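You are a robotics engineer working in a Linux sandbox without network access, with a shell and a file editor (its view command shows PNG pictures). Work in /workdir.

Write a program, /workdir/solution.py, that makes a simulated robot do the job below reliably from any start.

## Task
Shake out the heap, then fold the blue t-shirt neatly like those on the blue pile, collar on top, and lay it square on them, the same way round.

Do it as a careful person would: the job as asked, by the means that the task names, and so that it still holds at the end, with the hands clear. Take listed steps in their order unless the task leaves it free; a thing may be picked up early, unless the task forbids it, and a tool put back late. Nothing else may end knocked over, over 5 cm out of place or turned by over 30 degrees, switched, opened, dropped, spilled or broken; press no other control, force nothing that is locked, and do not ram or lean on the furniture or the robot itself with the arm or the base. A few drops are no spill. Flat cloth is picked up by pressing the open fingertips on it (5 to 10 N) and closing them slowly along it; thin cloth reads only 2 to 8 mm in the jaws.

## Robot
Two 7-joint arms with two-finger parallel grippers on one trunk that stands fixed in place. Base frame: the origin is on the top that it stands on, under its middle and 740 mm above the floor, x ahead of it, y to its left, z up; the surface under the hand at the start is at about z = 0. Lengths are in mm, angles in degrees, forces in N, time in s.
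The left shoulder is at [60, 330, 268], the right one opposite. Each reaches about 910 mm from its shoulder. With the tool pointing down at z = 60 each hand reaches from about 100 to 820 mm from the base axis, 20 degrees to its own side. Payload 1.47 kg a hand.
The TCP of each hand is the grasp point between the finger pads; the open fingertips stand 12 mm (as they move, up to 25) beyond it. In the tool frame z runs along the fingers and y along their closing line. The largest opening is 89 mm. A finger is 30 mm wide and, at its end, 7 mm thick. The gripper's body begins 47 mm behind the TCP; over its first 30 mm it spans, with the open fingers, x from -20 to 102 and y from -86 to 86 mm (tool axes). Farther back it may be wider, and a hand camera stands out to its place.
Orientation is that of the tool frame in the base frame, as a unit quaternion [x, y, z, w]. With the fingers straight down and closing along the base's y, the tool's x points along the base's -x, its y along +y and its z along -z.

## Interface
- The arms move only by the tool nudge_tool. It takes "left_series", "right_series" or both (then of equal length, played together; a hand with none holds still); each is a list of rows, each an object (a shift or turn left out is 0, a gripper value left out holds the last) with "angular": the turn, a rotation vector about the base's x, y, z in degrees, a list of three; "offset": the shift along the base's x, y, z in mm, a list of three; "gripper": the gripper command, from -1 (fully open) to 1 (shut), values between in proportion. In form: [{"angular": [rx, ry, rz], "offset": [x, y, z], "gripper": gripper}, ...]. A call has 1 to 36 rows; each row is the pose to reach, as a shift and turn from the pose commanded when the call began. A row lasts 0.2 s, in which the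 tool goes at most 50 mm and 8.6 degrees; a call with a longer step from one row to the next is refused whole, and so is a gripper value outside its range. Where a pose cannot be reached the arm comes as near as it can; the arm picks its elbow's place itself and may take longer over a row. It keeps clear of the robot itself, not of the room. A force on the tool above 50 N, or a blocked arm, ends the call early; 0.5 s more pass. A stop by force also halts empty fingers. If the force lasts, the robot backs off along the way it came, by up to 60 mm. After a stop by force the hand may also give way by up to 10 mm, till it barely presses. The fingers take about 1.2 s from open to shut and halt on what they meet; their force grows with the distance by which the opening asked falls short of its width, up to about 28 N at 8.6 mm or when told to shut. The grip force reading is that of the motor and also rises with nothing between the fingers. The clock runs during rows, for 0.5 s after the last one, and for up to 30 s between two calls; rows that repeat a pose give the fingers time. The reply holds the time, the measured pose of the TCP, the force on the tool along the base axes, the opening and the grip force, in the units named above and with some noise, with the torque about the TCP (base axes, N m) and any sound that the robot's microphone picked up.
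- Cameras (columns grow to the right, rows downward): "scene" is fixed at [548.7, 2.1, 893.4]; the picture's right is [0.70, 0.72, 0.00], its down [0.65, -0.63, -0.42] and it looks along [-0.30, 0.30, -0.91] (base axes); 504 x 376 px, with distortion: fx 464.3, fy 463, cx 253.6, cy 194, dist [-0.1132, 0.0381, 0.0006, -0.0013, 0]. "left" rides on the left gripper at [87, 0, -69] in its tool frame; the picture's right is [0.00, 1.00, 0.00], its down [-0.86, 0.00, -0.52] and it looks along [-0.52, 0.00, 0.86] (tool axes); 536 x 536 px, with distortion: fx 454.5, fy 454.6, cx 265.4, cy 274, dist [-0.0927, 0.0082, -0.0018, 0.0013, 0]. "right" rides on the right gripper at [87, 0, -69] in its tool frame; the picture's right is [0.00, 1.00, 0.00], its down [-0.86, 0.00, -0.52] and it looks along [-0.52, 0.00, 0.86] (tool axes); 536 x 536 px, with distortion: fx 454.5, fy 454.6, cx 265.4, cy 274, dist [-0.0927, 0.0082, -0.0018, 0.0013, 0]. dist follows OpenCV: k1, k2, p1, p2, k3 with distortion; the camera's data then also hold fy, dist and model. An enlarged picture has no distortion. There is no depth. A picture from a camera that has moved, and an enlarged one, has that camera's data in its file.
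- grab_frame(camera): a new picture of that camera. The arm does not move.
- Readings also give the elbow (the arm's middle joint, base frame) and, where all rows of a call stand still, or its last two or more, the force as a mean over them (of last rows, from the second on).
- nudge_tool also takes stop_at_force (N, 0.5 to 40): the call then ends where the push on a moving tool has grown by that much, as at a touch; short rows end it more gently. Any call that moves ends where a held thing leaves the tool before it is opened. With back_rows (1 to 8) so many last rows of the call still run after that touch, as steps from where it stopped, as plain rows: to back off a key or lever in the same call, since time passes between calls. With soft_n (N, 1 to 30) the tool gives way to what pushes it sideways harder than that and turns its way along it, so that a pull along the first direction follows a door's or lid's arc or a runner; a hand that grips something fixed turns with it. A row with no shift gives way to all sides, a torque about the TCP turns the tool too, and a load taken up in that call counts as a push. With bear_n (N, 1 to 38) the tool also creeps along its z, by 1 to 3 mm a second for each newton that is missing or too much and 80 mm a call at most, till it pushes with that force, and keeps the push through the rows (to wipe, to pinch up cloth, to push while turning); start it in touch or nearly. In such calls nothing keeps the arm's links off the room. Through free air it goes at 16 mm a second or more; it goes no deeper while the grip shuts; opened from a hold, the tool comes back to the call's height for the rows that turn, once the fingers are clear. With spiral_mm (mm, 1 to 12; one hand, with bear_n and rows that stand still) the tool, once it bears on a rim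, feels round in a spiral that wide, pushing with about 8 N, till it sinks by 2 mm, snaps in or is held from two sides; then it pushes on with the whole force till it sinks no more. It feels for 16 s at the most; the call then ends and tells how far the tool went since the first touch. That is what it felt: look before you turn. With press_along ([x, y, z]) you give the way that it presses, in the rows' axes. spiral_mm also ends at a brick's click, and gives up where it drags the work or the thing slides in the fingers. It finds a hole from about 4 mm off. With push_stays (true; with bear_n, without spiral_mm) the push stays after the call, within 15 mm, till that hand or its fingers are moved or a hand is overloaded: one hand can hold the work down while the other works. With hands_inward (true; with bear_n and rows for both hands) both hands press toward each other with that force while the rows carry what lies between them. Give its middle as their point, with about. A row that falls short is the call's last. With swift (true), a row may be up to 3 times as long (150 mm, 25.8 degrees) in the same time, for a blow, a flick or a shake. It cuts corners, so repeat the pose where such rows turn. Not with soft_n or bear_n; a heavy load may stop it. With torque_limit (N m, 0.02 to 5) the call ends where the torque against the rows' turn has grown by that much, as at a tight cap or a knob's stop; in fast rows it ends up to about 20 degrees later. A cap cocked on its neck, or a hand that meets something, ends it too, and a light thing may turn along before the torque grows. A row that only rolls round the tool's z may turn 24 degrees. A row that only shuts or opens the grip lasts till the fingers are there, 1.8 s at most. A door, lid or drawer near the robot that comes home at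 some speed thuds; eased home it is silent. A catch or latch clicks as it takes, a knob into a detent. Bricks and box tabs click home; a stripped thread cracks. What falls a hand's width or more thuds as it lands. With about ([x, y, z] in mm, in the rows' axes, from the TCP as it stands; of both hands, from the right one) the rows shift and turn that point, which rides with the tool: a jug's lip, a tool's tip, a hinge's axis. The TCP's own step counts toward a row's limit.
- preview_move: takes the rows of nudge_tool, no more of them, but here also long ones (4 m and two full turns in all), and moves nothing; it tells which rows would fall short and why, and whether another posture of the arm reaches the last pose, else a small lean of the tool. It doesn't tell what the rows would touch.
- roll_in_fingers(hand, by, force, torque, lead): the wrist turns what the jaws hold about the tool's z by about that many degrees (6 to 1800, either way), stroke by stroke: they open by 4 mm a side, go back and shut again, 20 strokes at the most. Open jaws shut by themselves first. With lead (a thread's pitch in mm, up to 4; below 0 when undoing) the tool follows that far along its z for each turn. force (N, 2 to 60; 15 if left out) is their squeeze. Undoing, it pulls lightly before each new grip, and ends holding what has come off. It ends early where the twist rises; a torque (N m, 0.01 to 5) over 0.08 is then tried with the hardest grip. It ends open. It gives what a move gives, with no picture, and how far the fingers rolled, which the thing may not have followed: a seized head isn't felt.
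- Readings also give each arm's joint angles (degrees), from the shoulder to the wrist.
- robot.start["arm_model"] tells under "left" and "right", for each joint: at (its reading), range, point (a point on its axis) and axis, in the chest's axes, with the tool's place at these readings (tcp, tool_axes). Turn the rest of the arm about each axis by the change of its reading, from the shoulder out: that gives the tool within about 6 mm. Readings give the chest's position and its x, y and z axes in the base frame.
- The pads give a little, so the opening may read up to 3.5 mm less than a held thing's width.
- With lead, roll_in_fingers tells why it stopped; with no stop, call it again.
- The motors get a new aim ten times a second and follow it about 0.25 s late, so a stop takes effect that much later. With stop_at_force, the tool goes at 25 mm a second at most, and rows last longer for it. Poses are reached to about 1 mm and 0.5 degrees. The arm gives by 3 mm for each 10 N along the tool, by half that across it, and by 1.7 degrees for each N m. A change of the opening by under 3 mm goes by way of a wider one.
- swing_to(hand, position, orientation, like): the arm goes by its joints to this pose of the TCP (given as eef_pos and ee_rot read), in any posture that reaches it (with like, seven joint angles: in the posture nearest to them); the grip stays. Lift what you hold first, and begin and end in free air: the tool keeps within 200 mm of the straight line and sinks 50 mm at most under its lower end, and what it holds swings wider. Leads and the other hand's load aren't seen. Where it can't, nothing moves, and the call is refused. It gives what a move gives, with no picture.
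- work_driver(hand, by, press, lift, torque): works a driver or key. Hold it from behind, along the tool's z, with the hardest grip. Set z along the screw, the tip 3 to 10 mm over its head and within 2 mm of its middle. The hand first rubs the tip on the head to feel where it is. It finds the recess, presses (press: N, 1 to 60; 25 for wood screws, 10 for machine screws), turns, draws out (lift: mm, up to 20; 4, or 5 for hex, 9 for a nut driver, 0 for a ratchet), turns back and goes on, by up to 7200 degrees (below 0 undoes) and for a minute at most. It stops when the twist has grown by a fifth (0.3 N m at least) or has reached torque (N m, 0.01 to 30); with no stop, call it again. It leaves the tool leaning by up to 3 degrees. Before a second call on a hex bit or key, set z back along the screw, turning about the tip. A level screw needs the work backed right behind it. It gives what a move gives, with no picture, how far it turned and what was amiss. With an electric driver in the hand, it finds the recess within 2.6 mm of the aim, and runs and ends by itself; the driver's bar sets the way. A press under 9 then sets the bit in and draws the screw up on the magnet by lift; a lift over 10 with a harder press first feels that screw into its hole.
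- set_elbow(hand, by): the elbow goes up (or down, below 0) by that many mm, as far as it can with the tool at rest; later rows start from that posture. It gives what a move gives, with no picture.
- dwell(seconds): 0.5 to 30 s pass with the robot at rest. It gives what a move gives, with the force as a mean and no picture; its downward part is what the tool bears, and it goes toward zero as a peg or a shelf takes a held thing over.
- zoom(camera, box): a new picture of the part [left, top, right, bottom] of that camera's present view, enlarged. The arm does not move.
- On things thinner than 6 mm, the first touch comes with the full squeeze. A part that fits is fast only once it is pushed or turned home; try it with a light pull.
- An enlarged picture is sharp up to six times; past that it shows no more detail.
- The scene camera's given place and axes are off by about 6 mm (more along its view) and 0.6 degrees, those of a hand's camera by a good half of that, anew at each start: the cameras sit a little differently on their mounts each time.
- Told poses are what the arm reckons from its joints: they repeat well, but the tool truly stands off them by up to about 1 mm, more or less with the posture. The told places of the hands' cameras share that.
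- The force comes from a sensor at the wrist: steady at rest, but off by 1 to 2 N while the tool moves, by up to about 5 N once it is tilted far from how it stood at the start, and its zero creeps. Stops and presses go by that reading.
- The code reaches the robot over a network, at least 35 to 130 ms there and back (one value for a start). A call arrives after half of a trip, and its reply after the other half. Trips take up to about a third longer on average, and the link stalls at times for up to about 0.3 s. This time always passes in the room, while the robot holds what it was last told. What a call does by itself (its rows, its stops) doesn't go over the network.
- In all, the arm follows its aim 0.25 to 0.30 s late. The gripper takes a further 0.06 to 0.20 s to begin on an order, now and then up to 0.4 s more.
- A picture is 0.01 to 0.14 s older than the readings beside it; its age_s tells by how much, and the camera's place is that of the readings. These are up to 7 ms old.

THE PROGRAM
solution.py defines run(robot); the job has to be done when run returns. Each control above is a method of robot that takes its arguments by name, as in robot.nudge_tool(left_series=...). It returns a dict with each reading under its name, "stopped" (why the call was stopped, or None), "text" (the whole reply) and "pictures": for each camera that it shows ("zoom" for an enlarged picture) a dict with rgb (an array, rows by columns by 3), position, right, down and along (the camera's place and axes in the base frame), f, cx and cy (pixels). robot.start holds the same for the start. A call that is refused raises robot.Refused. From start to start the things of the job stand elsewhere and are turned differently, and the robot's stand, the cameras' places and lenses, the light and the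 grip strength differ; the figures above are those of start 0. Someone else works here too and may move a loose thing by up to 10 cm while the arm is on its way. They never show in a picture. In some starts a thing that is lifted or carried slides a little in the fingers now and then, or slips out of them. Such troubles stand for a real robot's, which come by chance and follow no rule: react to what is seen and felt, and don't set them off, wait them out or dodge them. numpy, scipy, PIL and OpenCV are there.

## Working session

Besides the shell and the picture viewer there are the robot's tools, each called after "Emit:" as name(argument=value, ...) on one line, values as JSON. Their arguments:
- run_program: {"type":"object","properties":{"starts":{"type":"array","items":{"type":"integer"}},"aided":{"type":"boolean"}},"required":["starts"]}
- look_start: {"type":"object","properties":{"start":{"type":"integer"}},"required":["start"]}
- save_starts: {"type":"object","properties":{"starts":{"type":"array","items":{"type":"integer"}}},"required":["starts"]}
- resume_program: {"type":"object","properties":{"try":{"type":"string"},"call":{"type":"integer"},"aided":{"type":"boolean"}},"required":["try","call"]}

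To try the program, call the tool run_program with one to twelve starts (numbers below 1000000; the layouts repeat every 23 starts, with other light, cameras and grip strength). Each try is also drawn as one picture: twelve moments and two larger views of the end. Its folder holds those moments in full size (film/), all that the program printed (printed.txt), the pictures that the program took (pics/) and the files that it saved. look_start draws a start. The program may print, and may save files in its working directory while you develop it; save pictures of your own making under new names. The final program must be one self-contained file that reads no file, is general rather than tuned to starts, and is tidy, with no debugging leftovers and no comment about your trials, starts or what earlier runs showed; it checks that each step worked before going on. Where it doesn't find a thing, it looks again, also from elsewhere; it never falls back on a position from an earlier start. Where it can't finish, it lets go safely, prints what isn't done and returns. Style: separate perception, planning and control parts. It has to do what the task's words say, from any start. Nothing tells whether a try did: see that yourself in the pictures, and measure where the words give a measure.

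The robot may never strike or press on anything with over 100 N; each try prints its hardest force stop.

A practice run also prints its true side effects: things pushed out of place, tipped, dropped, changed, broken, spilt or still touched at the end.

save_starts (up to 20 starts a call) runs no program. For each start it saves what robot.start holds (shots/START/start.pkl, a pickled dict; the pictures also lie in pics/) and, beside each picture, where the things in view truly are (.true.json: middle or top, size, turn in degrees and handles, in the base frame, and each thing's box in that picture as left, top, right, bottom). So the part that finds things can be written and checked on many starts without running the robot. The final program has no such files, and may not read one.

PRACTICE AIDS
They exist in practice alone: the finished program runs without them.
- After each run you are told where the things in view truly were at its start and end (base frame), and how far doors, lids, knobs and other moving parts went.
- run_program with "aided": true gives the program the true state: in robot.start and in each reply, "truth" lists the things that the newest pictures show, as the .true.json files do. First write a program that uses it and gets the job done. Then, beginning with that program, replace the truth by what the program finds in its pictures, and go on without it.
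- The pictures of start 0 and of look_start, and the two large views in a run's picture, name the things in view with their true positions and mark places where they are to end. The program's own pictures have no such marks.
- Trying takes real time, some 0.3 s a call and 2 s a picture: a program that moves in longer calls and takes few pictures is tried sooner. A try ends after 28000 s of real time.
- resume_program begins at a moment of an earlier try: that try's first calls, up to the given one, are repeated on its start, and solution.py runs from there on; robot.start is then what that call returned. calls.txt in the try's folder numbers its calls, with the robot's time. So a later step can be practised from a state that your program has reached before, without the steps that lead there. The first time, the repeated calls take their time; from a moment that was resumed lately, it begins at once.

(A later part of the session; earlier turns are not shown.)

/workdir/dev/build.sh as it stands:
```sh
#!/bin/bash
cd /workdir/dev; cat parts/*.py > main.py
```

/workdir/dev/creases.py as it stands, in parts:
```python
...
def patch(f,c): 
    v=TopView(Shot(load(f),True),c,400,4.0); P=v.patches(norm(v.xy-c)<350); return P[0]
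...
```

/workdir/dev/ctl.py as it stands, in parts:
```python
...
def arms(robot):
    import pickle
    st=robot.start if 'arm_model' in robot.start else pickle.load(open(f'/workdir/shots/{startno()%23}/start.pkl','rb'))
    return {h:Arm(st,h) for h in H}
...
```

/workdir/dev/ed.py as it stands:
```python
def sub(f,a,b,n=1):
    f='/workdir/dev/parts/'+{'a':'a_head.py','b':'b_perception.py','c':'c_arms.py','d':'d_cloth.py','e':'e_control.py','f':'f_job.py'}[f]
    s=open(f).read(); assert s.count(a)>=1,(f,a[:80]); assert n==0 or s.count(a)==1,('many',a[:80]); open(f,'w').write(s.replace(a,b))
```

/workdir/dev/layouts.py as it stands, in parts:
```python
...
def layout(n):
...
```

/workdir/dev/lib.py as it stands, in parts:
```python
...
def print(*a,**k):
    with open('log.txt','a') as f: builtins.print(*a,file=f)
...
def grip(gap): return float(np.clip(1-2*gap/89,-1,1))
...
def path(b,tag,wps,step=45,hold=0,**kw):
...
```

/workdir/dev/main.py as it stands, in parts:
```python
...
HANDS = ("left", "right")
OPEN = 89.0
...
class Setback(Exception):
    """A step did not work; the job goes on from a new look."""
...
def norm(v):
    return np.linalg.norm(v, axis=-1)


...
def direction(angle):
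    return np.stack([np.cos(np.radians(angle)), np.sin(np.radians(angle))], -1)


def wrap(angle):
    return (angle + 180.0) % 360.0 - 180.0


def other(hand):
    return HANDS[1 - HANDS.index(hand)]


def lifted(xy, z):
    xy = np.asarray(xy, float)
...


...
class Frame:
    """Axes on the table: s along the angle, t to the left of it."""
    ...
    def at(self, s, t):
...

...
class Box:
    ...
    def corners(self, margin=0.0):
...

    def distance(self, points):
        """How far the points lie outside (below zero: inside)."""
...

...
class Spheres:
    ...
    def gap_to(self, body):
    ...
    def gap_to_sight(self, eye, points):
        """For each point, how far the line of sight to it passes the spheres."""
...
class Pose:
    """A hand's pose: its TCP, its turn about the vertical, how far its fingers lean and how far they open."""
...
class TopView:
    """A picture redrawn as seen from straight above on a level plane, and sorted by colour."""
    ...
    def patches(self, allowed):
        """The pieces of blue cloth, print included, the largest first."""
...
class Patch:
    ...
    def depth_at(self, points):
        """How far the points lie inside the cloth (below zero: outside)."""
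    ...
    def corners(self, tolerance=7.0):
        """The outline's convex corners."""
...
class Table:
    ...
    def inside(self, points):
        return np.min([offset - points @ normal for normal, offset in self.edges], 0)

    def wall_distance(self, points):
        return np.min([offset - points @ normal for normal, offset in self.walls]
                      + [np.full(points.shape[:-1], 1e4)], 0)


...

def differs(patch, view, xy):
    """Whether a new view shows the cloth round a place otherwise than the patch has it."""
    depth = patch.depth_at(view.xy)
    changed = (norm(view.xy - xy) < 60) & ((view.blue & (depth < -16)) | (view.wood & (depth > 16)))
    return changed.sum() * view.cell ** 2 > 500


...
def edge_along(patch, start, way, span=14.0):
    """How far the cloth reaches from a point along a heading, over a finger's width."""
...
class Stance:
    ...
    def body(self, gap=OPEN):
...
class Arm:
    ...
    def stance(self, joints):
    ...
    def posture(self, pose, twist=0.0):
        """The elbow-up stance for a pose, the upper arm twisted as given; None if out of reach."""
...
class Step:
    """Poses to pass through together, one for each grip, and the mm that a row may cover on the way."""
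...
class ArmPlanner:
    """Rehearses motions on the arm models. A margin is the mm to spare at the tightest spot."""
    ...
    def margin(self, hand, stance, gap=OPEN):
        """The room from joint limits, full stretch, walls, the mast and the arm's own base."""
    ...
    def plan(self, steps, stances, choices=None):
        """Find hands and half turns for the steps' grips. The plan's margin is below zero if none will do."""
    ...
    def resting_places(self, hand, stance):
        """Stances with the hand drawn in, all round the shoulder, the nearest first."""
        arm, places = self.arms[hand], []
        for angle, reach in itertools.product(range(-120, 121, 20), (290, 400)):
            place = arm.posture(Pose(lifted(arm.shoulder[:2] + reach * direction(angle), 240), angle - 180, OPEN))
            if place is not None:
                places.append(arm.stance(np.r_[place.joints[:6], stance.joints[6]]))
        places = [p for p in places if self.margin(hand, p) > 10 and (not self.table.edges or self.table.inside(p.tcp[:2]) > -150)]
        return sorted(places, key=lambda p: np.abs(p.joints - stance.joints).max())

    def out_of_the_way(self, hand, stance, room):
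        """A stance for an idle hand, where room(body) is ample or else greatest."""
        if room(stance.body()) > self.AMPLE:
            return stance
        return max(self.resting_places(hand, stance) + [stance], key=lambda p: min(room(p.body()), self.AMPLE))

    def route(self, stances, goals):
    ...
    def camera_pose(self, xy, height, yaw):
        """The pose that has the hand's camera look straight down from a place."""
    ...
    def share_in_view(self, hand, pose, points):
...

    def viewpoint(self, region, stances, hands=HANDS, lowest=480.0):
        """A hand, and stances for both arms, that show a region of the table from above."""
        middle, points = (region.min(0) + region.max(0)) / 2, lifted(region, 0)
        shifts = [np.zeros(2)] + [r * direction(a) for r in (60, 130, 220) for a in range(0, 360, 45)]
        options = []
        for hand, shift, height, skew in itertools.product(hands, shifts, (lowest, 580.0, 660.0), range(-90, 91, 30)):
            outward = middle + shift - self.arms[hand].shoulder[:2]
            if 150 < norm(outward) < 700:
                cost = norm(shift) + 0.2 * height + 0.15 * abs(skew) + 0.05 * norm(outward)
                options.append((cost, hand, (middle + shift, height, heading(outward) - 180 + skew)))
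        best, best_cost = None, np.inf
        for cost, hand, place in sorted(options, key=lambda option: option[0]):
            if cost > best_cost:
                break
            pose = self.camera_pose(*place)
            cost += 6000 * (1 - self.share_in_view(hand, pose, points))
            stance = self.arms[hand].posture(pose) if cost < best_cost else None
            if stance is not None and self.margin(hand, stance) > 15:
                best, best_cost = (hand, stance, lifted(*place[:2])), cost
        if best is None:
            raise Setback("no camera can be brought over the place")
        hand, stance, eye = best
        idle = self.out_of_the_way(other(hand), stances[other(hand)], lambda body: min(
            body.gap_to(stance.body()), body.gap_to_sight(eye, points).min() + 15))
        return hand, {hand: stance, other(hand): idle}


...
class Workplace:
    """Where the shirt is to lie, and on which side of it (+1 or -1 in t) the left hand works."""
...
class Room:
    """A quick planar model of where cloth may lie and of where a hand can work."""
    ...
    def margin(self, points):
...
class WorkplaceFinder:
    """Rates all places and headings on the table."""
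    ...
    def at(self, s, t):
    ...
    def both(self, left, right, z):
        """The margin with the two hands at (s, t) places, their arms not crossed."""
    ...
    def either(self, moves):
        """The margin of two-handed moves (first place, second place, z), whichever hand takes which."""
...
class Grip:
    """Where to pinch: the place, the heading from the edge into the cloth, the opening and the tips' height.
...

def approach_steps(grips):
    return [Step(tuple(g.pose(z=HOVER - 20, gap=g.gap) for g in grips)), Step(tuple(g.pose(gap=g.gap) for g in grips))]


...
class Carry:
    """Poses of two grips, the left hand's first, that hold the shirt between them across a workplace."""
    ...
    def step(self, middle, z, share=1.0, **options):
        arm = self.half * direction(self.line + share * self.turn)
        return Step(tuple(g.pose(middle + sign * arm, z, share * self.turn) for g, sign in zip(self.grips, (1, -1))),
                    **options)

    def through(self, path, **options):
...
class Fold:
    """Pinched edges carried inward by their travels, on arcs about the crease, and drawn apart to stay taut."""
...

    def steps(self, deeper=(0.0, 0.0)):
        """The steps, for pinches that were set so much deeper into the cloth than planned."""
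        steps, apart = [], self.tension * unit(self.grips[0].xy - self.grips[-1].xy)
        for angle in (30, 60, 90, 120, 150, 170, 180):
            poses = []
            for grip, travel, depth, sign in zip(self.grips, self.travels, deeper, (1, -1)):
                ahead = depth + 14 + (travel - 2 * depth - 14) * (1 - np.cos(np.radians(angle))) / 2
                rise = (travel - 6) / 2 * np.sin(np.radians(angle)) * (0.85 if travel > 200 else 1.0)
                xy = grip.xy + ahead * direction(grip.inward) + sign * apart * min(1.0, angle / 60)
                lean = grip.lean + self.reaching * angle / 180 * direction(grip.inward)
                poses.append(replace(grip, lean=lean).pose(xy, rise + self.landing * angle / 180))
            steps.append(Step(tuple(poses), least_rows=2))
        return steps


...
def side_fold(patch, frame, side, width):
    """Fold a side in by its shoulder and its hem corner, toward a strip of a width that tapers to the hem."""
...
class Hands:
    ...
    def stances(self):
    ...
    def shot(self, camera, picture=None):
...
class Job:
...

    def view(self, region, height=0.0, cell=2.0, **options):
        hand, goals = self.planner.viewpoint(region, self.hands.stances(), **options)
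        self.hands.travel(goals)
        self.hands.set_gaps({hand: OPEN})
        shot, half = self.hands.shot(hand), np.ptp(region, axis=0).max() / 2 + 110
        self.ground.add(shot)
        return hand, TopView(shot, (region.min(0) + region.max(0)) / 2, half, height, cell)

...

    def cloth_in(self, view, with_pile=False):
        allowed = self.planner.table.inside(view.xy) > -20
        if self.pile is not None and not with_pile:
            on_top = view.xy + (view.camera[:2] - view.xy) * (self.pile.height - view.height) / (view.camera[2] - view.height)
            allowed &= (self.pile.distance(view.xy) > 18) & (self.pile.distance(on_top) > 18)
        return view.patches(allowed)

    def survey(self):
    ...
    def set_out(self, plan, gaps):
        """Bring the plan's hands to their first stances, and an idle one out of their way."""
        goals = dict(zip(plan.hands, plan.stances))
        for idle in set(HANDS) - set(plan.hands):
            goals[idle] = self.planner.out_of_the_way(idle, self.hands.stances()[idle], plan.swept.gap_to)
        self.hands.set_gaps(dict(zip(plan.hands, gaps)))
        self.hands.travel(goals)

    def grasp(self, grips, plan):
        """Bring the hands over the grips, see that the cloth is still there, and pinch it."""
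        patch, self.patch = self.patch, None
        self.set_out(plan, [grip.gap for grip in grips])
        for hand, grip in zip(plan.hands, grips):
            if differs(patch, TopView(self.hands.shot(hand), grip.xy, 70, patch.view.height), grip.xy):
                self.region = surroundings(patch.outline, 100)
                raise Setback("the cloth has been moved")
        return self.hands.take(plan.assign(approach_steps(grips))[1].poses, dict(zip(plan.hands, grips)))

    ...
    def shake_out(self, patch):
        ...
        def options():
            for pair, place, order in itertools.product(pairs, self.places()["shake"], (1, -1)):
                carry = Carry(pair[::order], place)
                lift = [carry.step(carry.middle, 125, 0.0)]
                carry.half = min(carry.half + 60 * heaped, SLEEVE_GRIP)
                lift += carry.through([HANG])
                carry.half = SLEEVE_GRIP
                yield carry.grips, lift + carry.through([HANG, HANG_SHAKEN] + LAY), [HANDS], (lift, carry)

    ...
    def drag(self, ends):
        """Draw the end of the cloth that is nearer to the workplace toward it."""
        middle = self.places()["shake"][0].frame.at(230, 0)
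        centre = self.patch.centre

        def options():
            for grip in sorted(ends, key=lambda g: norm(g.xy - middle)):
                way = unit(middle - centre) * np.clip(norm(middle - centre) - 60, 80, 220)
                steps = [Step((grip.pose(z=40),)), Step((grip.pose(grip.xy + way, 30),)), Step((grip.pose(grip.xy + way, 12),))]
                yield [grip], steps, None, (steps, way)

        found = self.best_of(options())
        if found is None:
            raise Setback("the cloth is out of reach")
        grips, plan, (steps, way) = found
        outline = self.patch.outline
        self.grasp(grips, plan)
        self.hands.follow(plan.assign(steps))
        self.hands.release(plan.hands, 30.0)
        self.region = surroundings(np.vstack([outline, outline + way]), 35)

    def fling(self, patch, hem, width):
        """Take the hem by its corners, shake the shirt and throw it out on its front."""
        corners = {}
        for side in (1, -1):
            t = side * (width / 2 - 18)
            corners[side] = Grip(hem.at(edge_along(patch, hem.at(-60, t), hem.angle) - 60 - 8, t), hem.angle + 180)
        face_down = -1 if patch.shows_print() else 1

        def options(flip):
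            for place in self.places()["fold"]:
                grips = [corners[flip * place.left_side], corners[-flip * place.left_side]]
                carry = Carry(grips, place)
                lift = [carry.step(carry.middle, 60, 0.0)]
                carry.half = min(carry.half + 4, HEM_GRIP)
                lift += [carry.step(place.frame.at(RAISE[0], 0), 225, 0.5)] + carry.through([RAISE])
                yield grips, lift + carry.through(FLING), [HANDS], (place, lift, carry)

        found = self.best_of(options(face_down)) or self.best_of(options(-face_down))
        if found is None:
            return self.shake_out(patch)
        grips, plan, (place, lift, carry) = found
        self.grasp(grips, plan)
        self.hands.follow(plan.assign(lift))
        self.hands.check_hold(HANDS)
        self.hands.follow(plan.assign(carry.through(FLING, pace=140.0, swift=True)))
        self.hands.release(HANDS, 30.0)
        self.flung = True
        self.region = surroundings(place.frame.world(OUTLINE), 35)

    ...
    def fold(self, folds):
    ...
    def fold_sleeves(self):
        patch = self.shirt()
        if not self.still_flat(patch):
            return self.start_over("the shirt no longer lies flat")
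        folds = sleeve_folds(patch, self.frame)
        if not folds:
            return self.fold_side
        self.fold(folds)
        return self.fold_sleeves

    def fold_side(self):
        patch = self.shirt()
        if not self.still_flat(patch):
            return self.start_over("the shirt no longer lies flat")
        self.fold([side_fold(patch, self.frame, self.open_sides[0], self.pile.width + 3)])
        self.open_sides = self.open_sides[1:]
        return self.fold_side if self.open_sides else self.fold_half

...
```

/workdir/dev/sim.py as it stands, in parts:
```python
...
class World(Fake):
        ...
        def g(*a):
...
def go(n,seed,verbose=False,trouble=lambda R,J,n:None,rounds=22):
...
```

View /workdir/view/a.png

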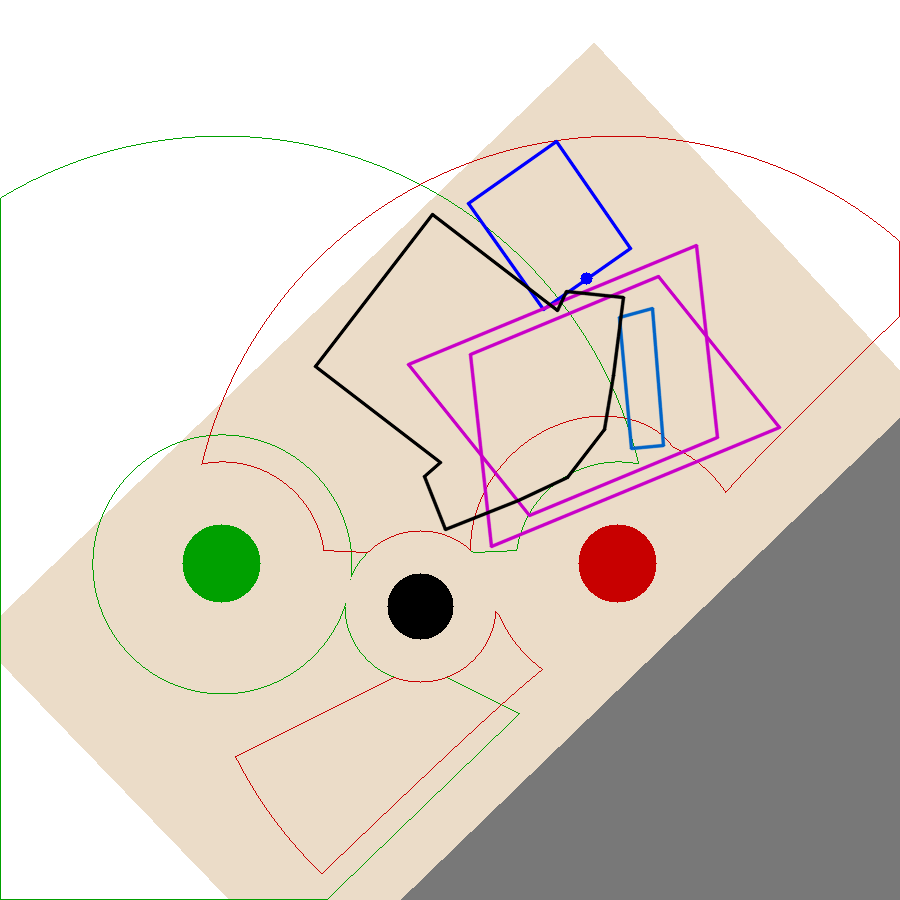

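```bash
cd /workdir/dev; cat > t_r2.py <<'E'
from sim import *
orig=ArmPlanner.route
def r(self,S,g):
    try: return orig(self,S,g)
    except Setback:
        for nm,d in(('from',S),('to',g)): print(nm,{k:(v.joints.round().tolist(),v.tcp.round().tolist(),round(self.margin(k,v))) for k,v in d.items()}, round(d['left'].body(34).gap_to(d['right'].body(34))))
        for hand in HANDS:
            for k in np.linspace(0,1,6):
                s=self.arms[hand].stance(S[hand].joints+(g[hand].joints-S[hand].joints)*k); print(hand,s.tcp.round(),round(self.margin(hand,s)),round(s.body(60).gap_to(S[other(hand)].body(60))),round(s.body(60).gap_to(g[other(hand)].body(60))))
            print([(p.tcp.round().tolist()) for p in self.resting_places(hand,S[hand])])
        sys.exit()
ArmPlanner.route=r
go(int(sys.argv[2]),int(sys.argv[1]),True)
E
python3 t_r2.py 0 3
```

```text
table [(44, 468), (-136, 336), (134, 576), (-47, 846)] 1
pile [ 624. -216.] 34.8 219 179 34
places 0 [([586.0, -195.0], np.float64(202.5), 15), ([94.0, -405.0], np.float64(22.5), -3), ([245.0, -277.0], np.float64(52.5), -23)] [0.0, 0.0]
spread: area 27 hem None print False
  plan () () -999
  plan () () -999
  plan () () -999
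  plan () () -999
  plan ('right',) (180,) 35
pinch {'right': 4}
from {'left': ([48.0, 7.0, 3.0, 96.0, -0.0, 77.0, 111.0], [387.0, -66.0, 304.0], 122), 'right': ([-32.0, -4.0, 38.0, 131.0, 3.0, 52.0, -91.0], [488.0, -280.0, 165.0], 42)} 105
to {'left': ([67.0, 7.0, 0.0, 96.0, -0.0, 46.0, 0.0], [312.0, -251.0, 376.0], 95), 'right': ([-32.0, -4.0, 38.0, 131.0, 3.0, 52.0, -91.0], [488.0, -280.0, 165.0], 42)} -52
left [387. -66. 304.] 122 105 105
left [ 380. -105.  313.] 122 59 59
left [ 369. -144.  325.] 121 25 25
left [ 354. -182.  340.] 121 2 2
left [ 335. -218.  357.] 110 -18 -18
left [ 312. -251.  376.] 95 -52 -52
[[436.0, 194.0, 240.0], [130.0, -64.0, 240.0], [260.0, -16.0, 240.0], [366.0, 73.0, 240.0], [460.0, 330.0, 240.0], [282.0, 144.0, 240.0], [111.0, 45.0, 240.0], [333.0, 231.0, 240.0], [350.0, 330.0, 240.0], [205.0, 79.0, 240.0], [332.0, 429.0, 240.0], [282.0, 517.0, 240.0], [205.0, 581.0, 240.0], [110.0, 616.0, 240.0], [129.0, 724.0, 240.0], [10.0, 616.0, 240.0], [-9.0, 724.0, 240.0], [-85.0, 581.0, 240.0], [-140.0, 676.0, 240.0]]
right [ 488. -280.  165.] 42 105 -52
right [ 488. -280.  165.] 42 105 -52
right [ 488. -280.  165.] 42 105 -52
right [ 488. -280.  165.] 42 105 -52
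right [ 488. -280.  165.] 42 105 -52
right [ 488. -280.  165.] 42 105 -52
[]
```

```bash
cd /workdir/dev; cat > /tmp/e.py <<'E'
import sys; sys.path.insert(0,'/workdir/dev')
from ed import sub
sub('c','''        """Stances with the hand drawn in, all round the shoulder, the nearest first."""
        arm, places = self.arms[hand], []
        for angle, reach in itertools.product(range(-120, 121, 20), (290, 400)):
            place = arm.posture(Pose(lifted(arm.shoulder[:2] + reach * direction(angle), 240), angle - 180, OPEN))
            if place is not None:
                places.append(arm.stance(np.r_[place.joints[:6], stance.joints[6]]))
        places = [p for p in places if self.margin(hand, p) > 10 and (not self.table.edges or self.table.inside(p.tcp[:2]) > -150)]
        return sorted(places, key=lambda p: np.abs(p.joints - stance.joints).max())
''','''        """Stances with the hand raised, all round the shoulder, the nearest first."""
        arm, places = self.arms[hand], []
        for reach, angle in itertools.product((290, 400, 520, 630), range(-120, 121, 20)):
            xy = arm.shoulder[:2] + reach * direction(angle)
            place = arm.posture(Pose(lifted(xy, 240), angle - 180, OPEN))
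            if place is not None and self.table.inside(xy) > (-150 if reach < 500 else 0):
                places.append(arm.stance(np.r_[place.joints[:6], stance.joints[6]]))
        places = [place for place in places if self.margin(hand, place) > 10]
        return sorted(places, key=lambda place: np.abs(place.joints - stance.joints).max())
''')
sub('b','''        return np.min([offset - points @ normal for normal, offset in self.edges], 0)

    def wall_distance(self, points):
        return np.min([offset - points @ normal for normal, offset in self.walls]
                      + [np.full(points.shape[:-1], 1e4)], 0)
''','''        return self._within(self.edges, points)

    def wall_distance(self, points):
        return self._within(self.walls, points)

    @staticmethod
    def _within(edges, points):
        return np.min([offset - points @ normal for normal, offset in edges] + [np.full(points.shape[:-1], 1e4)], 0)
''')
sub('c','''        best, best_cost = None, np.inf
        for cost, hand, place in sorted(options, key=lambda option: option[0]):
            if cost > best_cost:
                break
            pose = self.camera_pose(*place)
            cost += 6000 * (1 - self.share_in_view(hand, pose, points))
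            stance = self.arms[hand].posture(pose) if cost < best_cost else None
            if stance is not None and self.margin(hand, stance) > 15:
                best, best_cost = (hand, stance, lifted(*place[:2])), cost
        if best is None:
            raise Setback("no camera can be brought over the place")
        hand, stance, eye = best
        idle = self.out_of_the_way(other(hand), stances[other(hand)], lambda body: min(
            body.gap_to(stance.body()), body.gap_to_sight(eye, points).min() + 15))
        return hand, {hand: stance, other(hand): idle}
''','''        rests = {hand: self.resting_places(hand, stances[hand]) for hand in HANDS}
        best, best_cost = None, np.inf
        for cost, hand, place in sorted(options, key=lambda option: option[0]):
            if cost > best_cost:
                break
            pose = self.camera_pose(*place)
            cost += 6000 * (1 - self.share_in_view(hand, pose, points))
            stance = self.arms[hand].posture(pose) if cost < best_cost else None
            if stance is None or self.margin(hand, stance) < 15:
                continue
            eye, busy = lifted(*place[:2]), stance.body()
            idle, room = self.out_of_the_way([stances[other(hand)]] + rests[other(hand)], lambda body: min(
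                body.gap_to(busy), body.gap_to_sight(eye, points).min() + 15))
            cost += 5 * max(0.0, 10 - room)
            if cost < best_cost and idle.body().gap_to(busy) > 0:
                best, best_cost = (hand, {hand: stance, other(hand): idle}), cost
        if best is None:
            raise Setback("no camera can be brought over the place")
        return best
''')
sub('c','''    def out_of_the_way(self, hand, stance, room):
        """A stance for an idle hand, where room(body) is ample or else greatest."""
        if room(stance.body()) > self.AMPLE:
            return stance
        return max(self.resting_places(hand, stance) + [stance], key=lambda p: min(room(p.body()), self.AMPLE))
''','''    def out_of_the_way(self, stances, room):
        """The first of an idle arm's stances where room(body) is ample, else the best; and that room."""
        rated = []
        for stance in stances:
            rated.append((stance, room(stance.body())))
            if rated[-1][1] > self.AMPLE:
                break
        return max(rated, key=lambda option: option[1])
''')
sub('f','''            goals[idle] = self.planner.out_of_the_way(idle, self.hands.stances()[idle], plan.swept.gap_to)
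''','''            now = self.hands.stances()[idle]
            goals[idle], room = self.planner.out_of_the_way([now] + self.planner.resting_places(idle, now), plan.swept.gap_to)
            if room < -10:
                raise Setback(f"the {idle} arm cannot get out of the way")
''')
sub('c','''def viewpoint(self, region, stances, hands=HANDS, lowest=480.0):''','''def viewpoint(self, region, stances):''')
sub('c','itertools.product(hands, shifts, (lowest, 580.0, 660.0), range(-90, 91, 30))','itertools.product(HANDS, shifts, (480.0, 580.0, 660.0), range(-90, 91, 30))')
sub('f','''    def view(self, region, height=0.0, cell=2.0, **options):
        hand, goals = self.planner.viewpoint(region, self.hands.stances(), **options)''','''    def view(self, region, height=0.0, cell=2.0):
        hand, goals = self.planner.viewpoint(region, self.hands.stances())''')
E
python3 /tmp/e.py; ./build.sh; python3 t_r2.py 0 3
```

```text
table [(44, 468), (-136, 336), (134, 576), (-47, 846)] 1
pile [ 624. -216.] 34.8 219 179 34
places 0 [([586.0, -195.0], np.float64(202.5), 15), ([94.0, -405.0], np.float64(22.5), -3), ([245.0, -277.0], np.float64(52.5), -23)] [0.0, 0.0]
spread: area 27 hem None print False
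  plan () () -999
  plan () () -999
  plan () () -999
  plan () () -999
  plan ('right',) (180,) 35
pinch {'right': 4}
spread: area 26 hem None print False
  plan () () -999
  plan () () -999
  plan () () -999
  plan () () -999
  plan ('right',) (0,) -2
  plan ('right',) (180,) 47
Setback: the cloth has been moved
spread: area 26 hem None print False
  plan () () -999
  plan () () -999
  plan () () -999
  plan () () -999
  plan ('right',) (180,) -3
  plan ('right',) (0,) 46
Setback: the cloth has been moved
spread: area 26 hem None print False
  plan () () -999
  plan () () -999
  plan () () -999
  plan () () -999
  plan ('right',) (180,) -3
  plan ('right',) (0,) 46
Setback: the cloth has been moved
Starting over: the last step failed three times.
spread: area 26 hem None print False
  plan () () -999
  plan () () -999
  plan () () -999
  plan () () -999
  plan ('right',) (180,) -3
  plan ('right',) (0,) 46
Setback: the cloth has been moved
spread: area 26 hem None print False
  plan () () -999
  plan () () -999
  plan () () -999
  plan () () -999
  plan ('right',) (180,) -2
  plan ('right',) (0,) 46
Setback: the cloth has been moved
spread: area 26 hem None print False
  plan () () -999
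  plan () () -999
  plan () () -999
  plan () () -999
  plan ('right',) (180,) -2
  plan ('right',) (0,) 46
Setback: the cloth has been moved
Starting over: the last step failed three times.
spread: area 26 hem None print False
  plan () () -999
  plan () () -999
  plan () () -999
  plan () () -999
  plan ('right',) (180,) -2
  plan ('right',) (0,) 46
Setback: the cloth has been moved
spread: area 26 hem None print False
  plan () () -999
  plan () () -999
  plan () () -999
  plan () () -999
  plan ('right',) (180,) -2
  plan ('right',) (0,) 46
Setback: the cloth has been moved
spread: area 26 hem None print False
  plan () () -999
  plan () () -999
  plan () () -999
  plan () () -999
  plan ('right',) (180,) -2
  plan ('right',) (0,) 46
Setback: the cloth has been moved
Starting over: the last step failed three times.
spread: area 26 hem None print False
  plan () () -999
  plan () () -999
  plan () () -999
  plan () () -999
  plan ('right',) (180,) -2
  plan ('right',) (0,) 46
Setback: the cloth has been moved
spread: area 26 hem None print False
  plan () () -999
  plan () () -999
  plan () () -999
  plan () () -999
  plan ('right',) (180,) -2
  plan ('right',) (0,) 46
Setback: the cloth has been moved
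spread: area 26 hem None print False
  plan () () -999
  plan () () -999
  plan () () -999
  plan () () -999
  plan ('right',) (180,) -2
  plan ('right',) (0,) 46
Setback: the cloth has been moved
Starting over: the last step failed three times.
spread: area 26 hem None print False
  plan () () -999
  plan () () -999
  plan () () -999
  plan () () -999
  plan ('right',) (180,) -2
  plan ('right',) (0,) 46
Setback: the cloth has been moved
spread: area 26 hem None print False
  plan () () -999
  plan () () -999
  plan () () -999
  plan () () -999
  plan ('right',) (180,) -2
  plan ('right',) (0,) 46
Setback: the cloth has been moved
spread: area 26 hem None print False
  plan () () -999
  plan () () -999
  plan () () -999
  plan () () -999
  plan ('right',) (180,) -2
  plan ('right',) (0,) 46
Setback: the cloth has been moved
Starting over: the last step failed three times.
spread: area 26 hem None print False
  plan () () -999
  plan () () -999
  plan () () -999
  plan () () -999
  plan ('right',) (180,) -2
  plan ('right',) (0,) 46
Setback: the cloth has been moved
spread: area 26 hem None print False
  plan () () -999
  plan () () -999
  plan () () -999
  plan () () -999
  plan ('right',) (180,) -2
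  plan ('right',) (0,) 46
Setback: the cloth has been moved
spread: area 26 hem None print False
  plan () () -999
  plan () () -999
  plan () () -999
  plan () () -999
  plan ('right',) (180,) -2
  plan ('right',) (0,) 46
Setback: the cloth has been moved
Starting over: the last step failed three times.
spread: area 26 hem None print False
  plan () () -999
  plan () () -999
  plan () () -999
  plan () () -999
  plan ('right',) (180,) -2
  plan ('right',) (0,) 46
Setback: the cloth has been moved
spread: area 26 hem None print False
  plan () () -999
  plan () () -999
  plan () () -999
  plan () () -999
  plan ('right',) (180,) -2
  plan ('right',) (0,) 46
Setback: the cloth has been moved
L3 s0 False 34s t156 min15 survey spread spread [-2] <Setback: the cloth has been moved> spread [-3] <Setback: the cloth has been moved> spread [-3] <Setback: the cloth has been moved> <Starting over: the last step failed three times.> spread [-3] <Setback: the cloth has been moved> spread [-2] <Setback: the cloth has been moved> spread [-2] <Setback: the cloth has been moved> <Starting over: the last step failed three times.> spread [-2] <Setback: the cloth has been moved> spread [-2] <Setback: the cloth has been moved> spread [-2] <Setback: the cloth has been moved> <Starting over: the last step failed three times.> spread [-2] <Setback: the cloth has been moved> spread [-2] <Setback: the cloth has been moved> spread [-2] <Setback: the cloth has been moved> <Starting over: the last step failed three times.> spread [-2] <Setback: the cloth has been moved> spread [-2] <Setback: the cloth has been moved> spread [-2] <Setback: the cloth has been moved> <Starting over: the last step failed three times.> spread [-2] <Setback: the cloth has been moved> spread [-2] <Setback: the cloth has been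 moved> spread [-2] <Setback: the cloth has been moved> <Starting over: the last step failed three times.> spread [-2] <Setback: the cloth has been moved> spread [-2] <Setback: the cloth has been moved>
```

```bash
cd /workdir/dev; cat > /tmp/e.py <<'E'
import sys; sys.path.insert(0,'/workdir/dev')
from ed import sub
sub('b','''def differs(patch, view, xy):
    """Whether a new view shows the cloth round a place otherwise than the patch has it."""
    depth = patch.depth_at(view.xy)
    changed = (norm(view.xy - xy) < 60) & ((view.blue & (depth < -16)) | (view.wood & (depth > 16)))
''','''def differs(patch, view, judged):
    """Whether a part of a new view shows the cloth otherwise than the patch has it."""
    depth = patch.depth_at(view.xy)
    changed = judged & ((view.blue & (depth < -16)) | (view.wood & (depth > 16)))
''')
sub('f','''    def cloth_in(self, view, with_pile=False):
        allowed = self.planner.table.inside(view.xy) > -20
        if self.pile is not None and not with_pile:
            on_top = view.xy + (view.camera[:2] - view.xy) * (self.pile.height - view.height) / (view.camera[2] - view.height)
            allowed &= (self.pile.distance(view.xy) > 18) & (self.pile.distance(on_top) > 18)
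        return view.patches(allowed)
''','''    def ground_in(self, view, with_pile=False):
        """The part of a view that shows the table, without the pile unless that is asked for."""
        allowed = self.planner.table.inside(view.xy) > -20
        if self.pile is not None and not with_pile:
            share = (self.pile.height - view.height) / (view.camera[2] - view.height)
            on_top = view.xy + share * (view.camera[:2] - view.xy)
            allowed &= (self.pile.distance(view.xy) > 18) & (self.pile.distance(on_top) > 18)
        return allowed

    def cloth_in(self, view, with_pile=False):
        return view.patches(self.ground_in(view, with_pile))
''')
sub('f','''            if differs(patch, TopView(self.hands.shot(hand), grip.xy, 70, patch.view.height), grip.xy):
''','''            view = TopView(self.hands.shot(hand), grip.xy, 70, patch.view.height)
            if differs(patch, view, self.ground_in(view, self.on_pile) & (norm(view.xy - grip.xy) < 60)):
''')
sub('d','''def approach_steps(grips):''','''def with_leans(grips):
    """The grips as they are, then with the hands leaning to either side, which gains room and reach."""
    for leans in sorted(itertools.product((0, 18, -18), repeat=len(grips)), key=np.count_nonzero):
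        yield [replace(grip, lean=lean * direction(grip.inward + 90)) for grip, lean in zip(grips, leans)]


def approach_steps(grips):''')
sub('d','''        return Step(tuple(g.pose(middle + sign * arm, z, share * self.turn) for g, sign in zip(self.grips, (1, -1))),
                    **options)
''','''        grips = [replace(grip, lean=np.multiply(grip.lean, 1 - share)) for grip in self.grips]
        return Step(tuple(grip.pose(middle + sign * arm, z, share * self.turn) for grip, sign in zip(grips, (1, -1))),
                    **options)
''')
sub('f','''            for pair, place, order in itertools.product(pairs, self.places()["shake"], (1, -1)):
''','''            leaning = list(with_leans(pairs[-1]))[1:]
            for pair, place, order in itertools.product(pairs + leaning, self.places()["shake"], (1, -1)):
''')
sub('f','''            for place in self.places()["fold"]:
                grips = [corners[flip * place.left_side], corners[-flip * place.left_side]]
                carry''','''            for pair, place in itertools.product(with_leans(corners), self.places()["fold"]):
                grips = pair[::flip * place.left_side]
                carry''')
sub('f','''        corners = {}
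        for side in (1, -1):
            t = side * (width / 2 - 18)
            corners[side] = Grip(hem.at(edge_along(patch, hem.at(-60, t), hem.angle) - 60 - 8, t), hem.angle + 180)
''','''        corners = [Grip(hem.at(edge_along(patch, hem.at(-60, t), hem.angle) - 60 - 8, t), hem.angle + 180)
                   for t in (width / 2 - 18, 18 - width / 2)]
''')
sub('f','''        middle = self.places()["shake"][0].frame.at(230, 0)
        centre''','''        middle = self.places()["fold"][0].frame.at(230, 0)
        centre''')
sub('f','''        self.fold(folds)
        return self.fold_sleeves''','''        self.fold(folds + [leaning for fold in folds[-1:] for leaning in fold.leaning()])
        return self.fold_sleeves''')
sub('f','''        self.fold([side_fold(patch, self.frame, self.open_sides[0], self.pile.width + 3)])
''','''        self.fold(side_fold(patch, self.frame, self.open_sides[0], self.pile.width + 3).leaning())
''')
sub('d','''    def steps(self, deeper=(0.0, 0.0)):''','''    def leaning(self):
        return [replace(self, grips=grips) for grips in with_leans(self.grips)]

    def steps(self, deeper=(0.0, 0.0)):''')
E
python3 /tmp/e.py; ./build.sh; python3 t_r2.py 0 3 | uniq -c | head -90 | cut -c1-250
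```

```text
      1 table [(44, 468), (-136, 336), (134, 576), (-47, 846)] 1
      1 pile [ 624. -216.] 34.8 219 179 34
      1 places 0 [([586.0, -195.0], np.float64(202.5), 15), ([94.0, -405.0], np.float64(22.5), -3), ([245.0, -277.0], np.float64(52.5), -23)] [0.0, 0.0]
      1 spread: area 27 hem None print False
     16   plan () () -999
      1   plan ('left', 'right') (0, 180) -33
      1   plan () () -999
      1   plan ('left', 'right') (0, 180) -43
      9   plan () () -999
      1   plan ('left', 'right') (0, 180) -45
      1   plan () () -999
      1   plan ('left', 'right') (0, 180) -58
      1   plan () () -999
      1   plan ('left', 'right') (0, 180) -12
      1   plan () () -999
      1   plan ('left', 'right') (0, 180) -30
      1   plan () () -999
      1   plan ('right',) (180,) 35
      1 pinch {'right': 4}
      1 spread: area 21 hem None print False
      1   plan ('left', 'right') (0, 180) 3
      1   plan () () -999
      1   plan ('left', 'right') (0, 180) -14
      1   plan () () -999
      1   plan ('left', 'right') (0, 180) 2
      1   plan () () -999
      1   plan ('left', 'right') (0, 180) -14
      1   plan () () -999
      1   plan ('left', 'right') (0, 180) -40
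      1   plan ('left', 'right') (180, 180) -95
      1   plan ('left', 'right') (0, 180) -54
      1   plan ('left', 'right') (180, 180) -99
      1   plan ('left', 'right') (0, 180) 3
      1   plan () () -999
      1   plan ('left', 'right') (0, 180) -14
      5   plan () () -999
      1   plan ('left', 'right') (0, 180) 2
      1   plan () () -999
      1   plan ('left', 'right') (0, 180) -14
      1   plan () () -999
      1   plan ('left', 'right') (0, 180) -40
      1   plan ('left', 'right') (180, 180) -99
      1   plan ('left', 'right') (0, 180) -54
      1   plan ('left', 'right') (180, 180) -102
      5   plan () () -999
      1   plan ('left', 'right') (180, 180) -66
      1   plan () () -999
      1   plan ('left', 'right') (180, 180) -64
      1 pinch {'left': 4, 'right': 4}
      1 spread: area 114 hem 305 print True
      9   plan () () -999
      1   plan ('left', 'right') (0, 180) -48
      1   plan ('left', 'right') (0, 180) -42
      1   plan ('left', 'right') (0, 180) -56
      2   plan ('left', 'right') (0, 180) -48
      1   plan ('left', 'right') (0, 180) -42
      1   plan ('left', 'right') (0, 180) -56
      1   plan ('left', 'right') (0, 180) -42
      1   plan ('left', 'right') (0, 180) -55
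      1   plan ('left', 'right') (180, 180) 3
      1   plan () () -999
      1   plan ('left', 'right') (180, 180) -14
      1   plan () () -999
      1   plan ('left', 'right') (180, 180) 4
      1   plan () () -999
      1   plan ('left', 'right') (180, 180) -14
      1   plan () () -999
      1   plan ('left', 'right') (180, 180) -16
      1   plan () () -999
      1   plan ('left', 'right') (180, 180) -38
      1   plan () () -999
      1   plan ('left', 'right') (180, 180) -21
      1   plan () () -999
      1   plan ('left', 'right') (180, 180) -21
      1   plan () () -999
      1   plan ('left', 'right') (0, 180) 3
      1   plan () () -999
      1   plan ('left', 'right') (0, 180) -14
      1   plan () () -999
      1   plan ('left', 'right') (180, 180) -21
      1   plan () () -999
      1   plan ('left', 'right') (180, 180) -21
      1   plan () () -999
      1   plan ('left', 'right') (180, 180) -21
      1   plan () () -999
      1   plan ('left', 'right') (180, 180) -38
      1   plan () () -999
      1   plan ('left', 'right') (0, 180) 4
      1   plan () () -999
      1   plan ('left', 'right') (0, 180) -14Traceback (most recent call last):
  File "/workdir/dev/t_r2.py", line 13, in <module>
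    go(int(sys.argv[2]),int(sys.argv[1]),True)
    ~~^^^^^^^^^^^^^^^^^^^^^^^^^^^^^^^^^^^^^^^^
  File "/workdir/dev/sim.py", line 80, in go
    ok=J.run(); builtins.print(f'L{n} s{seed}',ok,f'{time.time()-t:.0f}s t{R.t:.0f} min{R.minm:.0f}',' '.join(R.out),flush=True); return R,J
  File "/workdir/dev/main.py", line 1321, in run
    stage, setbacks = stage(), 0
                      ~~~~~^^
  File "/workdir/dev/sim.py", line 70, in w
    R.stage=n; R.out.append(n.replace('fold_','')); R.trouble(R,J,n); return o()
                                                                             ~^^
  File "/workdir/dev/main.py", line 1532, in spread
    self.fling(patch, *hem)
    ~~~~~~~~~~^^^^^^^^^^^^^
  File "/workdir/dev/sim.py", line 37, in g
    n=len(R.rel); r=o(*a)
                    ~^^^^
  File "/workdir/dev/main.py", line 1609, in fling
    return self.shake_out(patch)
           ~~~~~~~~~~~~~~^^^^^^^
  File "/workdir/dev/sim.py", line 37, in g
    n=len(R.rel); r=o(*a)
                    ~^^^^
  File "/workdir/dev/main.py", line 1556, in shake_out
    found = self.best_of(options())
  File "/workdir/dev/main.py", line 1472, in best_of
    print("  plan", plan.hands, plan.turns, round(max(plan.margin, -999)))  # dbg
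    ~~~~~^^^^^^^^^^^^^^^^^^^^^^^^^^^^^^^^^^^^^^^^^^^^^^^^^^^^^^^^^^^^^^^^^
  File "/workdir/dev/sim.py", line 76, in pr
    if verbose: builtins.print(x)
                ~~~~~~~~~~~~~~^^^
BrokenPipeError: [Errno 32] Broken pipe
```

```bash
cd /workdir/dev; for d in ../runs/039_* ../runs/035_* ../runs/034_*; do echo -n "$(basename $d) L$(( ${d##*start} % 23 )) "; grep -h "spread: area\|>>   plan\|flat?" $d/log.txt | sed -e 's/>> spread: area/| A/' -e 's/>>   plan//' -e "s/('left', 'right')/LR/" -e 's/flat?.*/FLAT/' | tr '\n' ' ' | sed 's/FLAT.*//' ; echo; done
```

```text
039_start2415 L0 | A 28 hem None print True  LR (0, 0) 27 | A 101 hem 315 print True  LR (0, 0) 18 | A 147 hem 304 print False >>   
039_start2416 L1 | A 29 hem None print True  LR (0, 0) 28 | A 99 hem 307 print True  LR (0, 0) 19 | A 145 hem 298 print False >>   
039_start2417 L2 | A 28 hem None print True  LR (0, 0) 35 | A 99 hem 318 print True  LR (0, 0) 18 | A 148 hem 297 print False >>   
039_start2419 L4 | A 27 hem None print True  () () -999  () () -999  () () -999  () () -999  ('left',) (180,) 135 | A 48 hem None print True  LR (0, 180) 30 | A 100 hem 308 print True  LR (180, 0) 19 | A 139 hem 303 print False >>   
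039_start2420 L5 | A 28 hem None print True  () () -999  () () -999  () () -999  () () -999  ('left',) (180,) 138 | A 46 hem None print True  LR (0, 0) 31 | A 104 hem 318 print True  LR (0, 0) 18 | A 139 hem 324 print False >>   
039_start2421 L6 | A 28 hem None print True  LR (0, 0) 27 | A 94 hem 295 print True  LR (180, 0) 20 | A 143 hem 296 print False >>   
039_start2423 L8 | A 28 hem None print True  LR (0, 180) 5 | A 95 hem 311 print True  LR (0, 0) 13 | A 145 hem 315 print False >>   
039_start2424 L9 | A 28 hem None print True  () () -999  () () -999  () () -999  () () -999  ('left',) (180,) 145 | A 48 hem None print True  LR (0, 0) 28 | A 92 hem 291 print True  LR (0, 0) 19 | A 141 hem 324 print False >>   
039_start2426 L11 | A 28 hem None print True  () () -999  () () -999  () () -999  () () -999  ('left',) (180,) 113 | A 46 hem None print True  LR (0, 0) 33 | A 101 hem 317 print True  LR (180, 0) 18 | A 144 hem 311 print False >>   
039_start2427 L12 | A 28 hem None print True  LR (0, 0) 28 | A 98 hem 315 print True  LR (180, 0) 13 | A 145 hem 307 print False >>   
039_start2430 L15 | A 27 hem None print True  LR (0, 0) 28 | A 95 hem 283 print True  LR (0, 0) 19 | A 140 hem 299 print False >>   
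039_start2435 L20 | A 28 hem None print True  LR (0, 0) 28 | A 93 hem 307 print True  LR (0, 0) 4 | A 140 hem 314 print False >>   
035_start2392 L0 | A 29 hem None print True  LR (0, 0) 27 | A 102 hem 314 print True  LR (180, 0) 18 | A 143 hem 312 print False >>   
035_start2393 L1 | A 28 hem None print True  LR (0, 0) 28 | A 102 hem 310 print True  LR (0, 0) 18 | A 139 hem 322 print False >>   
035_start2394 L2 | A 28 hem None print True  LR (0, 0) 18 | A 97 hem 312 print True  LR (180, 0) 18 | A 146 hem 309 print False >>   
035_start2396 L4 | A 28 hem None print True  () () -999  () () -999  () () -999  () () -999  ('left',) (180,) 137 | A 48 hem None print True  LR (0, 0) 40 | A 102 hem 312 print True  LR (180, 0) 18 | A 146 hem 310 print False >>   
035_start2398 L6 | A 28 hem None print True  LR (0, 0) 28 | A 90 hem 303 print True  LR (0, 0) 20 | A 137 hem 296 print False >>   
035_start2399 L7 | A 28 hem None print True  LR (0, 0) 28 | A 102 hem 310 print True  LR (0, 0) 13 | A 147 hem 304 print False >>   
035_start2400 L8 | A 29 hem None print True  LR (0, 180) 5 | A 98 hem 310 print True  LR (0, 0) 14 | A 142 hem 310 print False >>   
035_start2401 L9 | A 28 hem None print True  () () -999  () () -999  () () -999  () () -999  ('left',) (180,) 148 | A 52 hem None print True  LR (0, 0) 28 | A 98 hem 307 print True  LR (0, 0) 19 | A 149 hem 324 print False >>   
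035_start2402 L10 | A 28 hem None print True  LR (0, 0) 28 | A 94 hem 301 print True  LR (0, 0) 20 | A 145 hem 301 print False >>   
035_start2403 L11 | A 28 hem None print True  () () -999  () () -999  () () -999  () () -999  ('left',) (180,) 115 | A 47 hem None print True  LR (0, 180) 30 | A 93 hem 295 print True  LR (180, 0) 21 | A 143 hem 296 print False >>   
035_start2407 L15 | A 28 hem None print True  LR (0, 0) 28 | A 88 hem 305 print True  LR (0, 0) 14 | A 143 hem 298 print False >>   
035_start2409 L17 | A 28 hem None print True  () () -999  () () -999  () () -999  () () -999  ('left',) (180,) 128 | A 52 hem None print True  () () -999  LR (180, 180) 33 | A 96 hem 313 print True  LR (0, 0) 18 | A 144 hem 314 print False >>   
034_start2369 L0 | A 28 hem None print True  LR (0, 180) 32 | A 97 hem 307 print True  LR (180, 0) 19 | A 140 hem 306 print False >>   
034_start2370 L1 | A 28 hem None print True  LR (0, 0) 28 | A 98 hem 303 print True  LR (0, 0) 20 | A 144 hem 307 print False >>   
034_start2371 L2 | A 28 hem None print True  LR (0, 0) 34 | A 100 hem 308 print True  LR (0, 0) 19 | A 151 hem 328 print False >>   
034_start2372 L3 
034_start2373 L4 | A 28 hem None print True  () () -999  () () -999  () () -999  () () -999  ('left',) (180,) 132 | A 47 hem None print True  LR (0, 0) 34 | A 98 hem 308 print True  LR (180, 0) 19 | A 146 hem 320 print False >>   
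034_start2374 L5 | A 28 hem None print True  () () -999  () () -999  () () -999  () () -999  ('left',) (180,) 141 | A 51 hem None print True  LR (180, 0) 32 | A 104 hem 310 print True  LR (180, 0) 19 | A 147 hem 306 print False >>   
034_start2375 L6 | A 28 hem None print True  LR (0, 0) 27 | A 93 hem 301 print True  LR (180, 0) 20 | A 145 hem 307 print False >>   
034_start2376 L7 | A 28 hem None print True  LR (0, 0) 27 | A 93 hem 308 print True  LR (180, 0) 5 | A 137 hem 302 print False >>   
034_start2377 L8 | A 28 hem None print True  LR (0, 180) 5 | A 96 hem 307 print True  LR (0, 0) 14 | A 146 hem 301 print False >>   
034_start2380 L11 | A 28 hem None print True  () () -999  () () -999  () () -999  () () -999  ('left',) (180,) 115 | A 46 hem None print True  LR (0, 0) 31 | A 97 hem 306 print True  LR (0, 0) 17 | A 140 hem 321 print False >>   
034_start2386 L17 | A 28 hem None print True  () () -999  () () -999  () () -999  () () -999  ('left',) (180,) 127 | A 53 hem None print True  () () -999  LR (180, 180) 37 | A 102 hem 313 print True  LR (0, 0) 17 | A 144 hem 309 print False >>   
034_start2388 L19 | A 29 hem None print True  () () -999  () () -999  () () -999  () () -999  ('left',) (180,) 144 | A 51 hem None print True  () () -999  LR (0, 180) 46 | A 101 hem 312 print True  LR (180, 0) 17 | A 144 hem 304 print False >>   
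```

```bash
cd /workdir/dev; cat > t_l3b.py <<'E'
from sim import *
main.print=lambda *a:None
n=int(sys.argv[1]); st,pl,pile,heap=layout(n); room=Room(pl,pile,np.zeros((0,2))); W=WorkplaceFinder(room)
S={h:pl.arms[h].stance(np.array(st[h+'_joint angles'])) for h in HANDS}
free=W.free(OUTLINE); 
m=[free,room.reach(room.pile_hand,W.at(225,0),0),W.either([((s,72),(s,-72),10) for s in(425,40)])]+[W.either([((120,side*225),(415,side*150),0),((120,-side*50),(415,0),10)]) for side in(1,-1)]
def bm(stepss,ch=None):
    b=-999
    for s in stepss:
        b=max(b,pl.plan(s,S,ch).margin)
        if b>5: break
    return round(b)
for side in(1,-1):
    fl=np.min([W.both((s,side*HEM_GRIP),(s,-side*HEM_GRIP),z) for s,z in [RAISE]+FLING],0)
    r=np.array(m+[fl]); sc=r.min(0); done=[]
    for i in np.argsort(-sc)[:3000]:
        fr=Frame(W.origins[i],W.angles[i])
        if any(norm(fr.at(222,0)-f.at(222,0))<45 and abs(wrap(fr.angle-f.angle))<16 for f in done): continue
        done.append(fr)
        if len(done)>12: break
        g=[Grip(fr.at(425,k*side*142),fr.angle+180) for k in(1,-1)]; c=Carry(g,Workplace(fr,side,0,None))
        a=bm([c.through([RAISE]+FLING)],[HANDS]); a2=bm([c.through([RAISE,(270,465),(80,465),(150,355),(400,45),(425,10)])],[HANDS])
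        sd=[]
        for k in(1,-1):
            f=Fold([Grip(fr.at(s,k*150),fr.angle-90*k) for s in(110,420)],[113,106],12.); sd.append(bm(approach_steps(x.grips)+x.steps() for x in f.leaning()))
            f=Fold([Grip(fr.at(118,k*222),fr.angle-90*k)],[108],12.); sd.append(bm(approach_steps(x.grips)+x.steps() for x in f.leaning()))
        hf=[]
        for reaching,lean in itertools.product((0,12,24),(11,17)):
            g=[Grip(fr.at(24,k*72),fr.angle,44.,8.,-k*lean*fr.across) for k in(1,-1)]; hf.append(approach_steps(g)+Fold(g,[397,397],24.,6.,reaching).steps())
        print(side,fr.origin.round(),fr.angle,r[:,i].round().astype(int),'fling',a,a2,'sides',sd,'half',bm(hf),flush=True)
E
time python3 t_l3b.py 3
```

```text
1 [ 249. -253.] 60.0 [-17 139   3   4  38 -21] fling -18 5 sides [-12, 8, 16, 46] half 2
1 [ 265. -277.] 52.5 [-29 142   3  50  31 -17] fling -8 0 sides [-17, 45, 17, 47] half 15
1 [ 262. -235.] 75.0 [-31 139 -13 -20  38 -33] fling -27 -1 sides [-14, -22, 23, 69] half 4
1 [ 203. -297.] 45.0 [-32 104 -24  23 -11 -39] fling -20 -3 sides [-23, 19, 10, 27] half -13
1 [163. 197.] 315.0 [-42 163  -2  80 -16 -42] fling -999 -999 sides [36, 53, 4, 16] half -34
1 [ 225. -177.] 52.5 [-45 167  31  16  82 -51] fling -36 -4 sides [37, 20, 7, 34] half -30
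1 [ 189. -273.] 60.0 [ -4  99 -38 -40 -22 -53] fling -46 -28 sides [-27, -44, 11, 19] half -20
1 [203. 157.] 315.0 [-43 165  41  95  38 -54] fling -999 -999 sides [78, 96, 25, 25] half -51
1 [ 215. -166.] 67.5 [-53 153  23 -55  73 -40] fling -40 -10 sides [4, -30, 13, 77] half -30
1 [ 349. -201.] 97.5 [-47 158 -38 -52  48 -57] fling -999 -999 sides [-28, 12, 53, 73] half -4
1 [265. 137.] 307.5 [-57 166   2  95  58 -56] fling -999 -999 sides [78, 156, 27, 42] half -51
1 [ 247. -191.] 30.0 [-58 170  23  83 -49 -58] fling -27 2 sides [7, 72, -71, 28] half -19
-1 [541.  -9.] 172.5 [-48 156  -3  21  -7 -55] fling -999 -999 sides [9, 61, 8, 138] half -108
-1 [495. 138.] 195.0 [-20 132  -4 -17 -18 -57] fling -999 -999 sides [18, 120, 3, 30] half -29
-1 [493. -71.] 150.0 [-52 152 -53 -56 -54 -64] fling -999 -56 sides [-33, 73, 16, 183] half -92
-1 [435. 138.] 195.0 [-48  99 -57 -72 -72 -68] fling -54 -58 sides [-37, 137, -22, 19] half -51
-1 [481.  -9.] 172.5 [-32 132 -60 -34 -34 -81] fling -999 -999 sides [-17, 89, 1, 52] half -103
-1 [575. -78.] 165.0 [-55 155  35  39   3 -82] fling -999 -999 sides [18, 17, 41, 198] half -98
-1 [  9. 193.] 300.0 [-28   6 -74 -52 -85 -82] fling -999 -999 sides [2, 43, -42, -45] half -60
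-1 [   9. -193.] 60.0 [-28   6 -74 -85 -52 -82] fling -999 -999 sides [-41, -45, -50, 43] half -57
-1 [397. 235.] 217.5 [-54  95 -83 -46 -65 -86] fling -999 -999 sides [-12, 137, -38, 23] half -30
-1 [641. -31.] 187.5 [-77 166 -17 -28  44 -86] fling -999 -999 sides [-19, 82, 50, 73] half -6
-1 [526. 125.] 202.5 [-25 161  -6 -15  12 -88] fling -999 -999 sides [-11, 66, 7, 35] half -40
-1 [415. -97.] 127.5 [-28 131 -55 -73 -73 -88] fling -999 -999 sides [-26, 44, 6, 183] half -39
real	1m59.929s
user	1m52.886s
sys	0m0.414s
```

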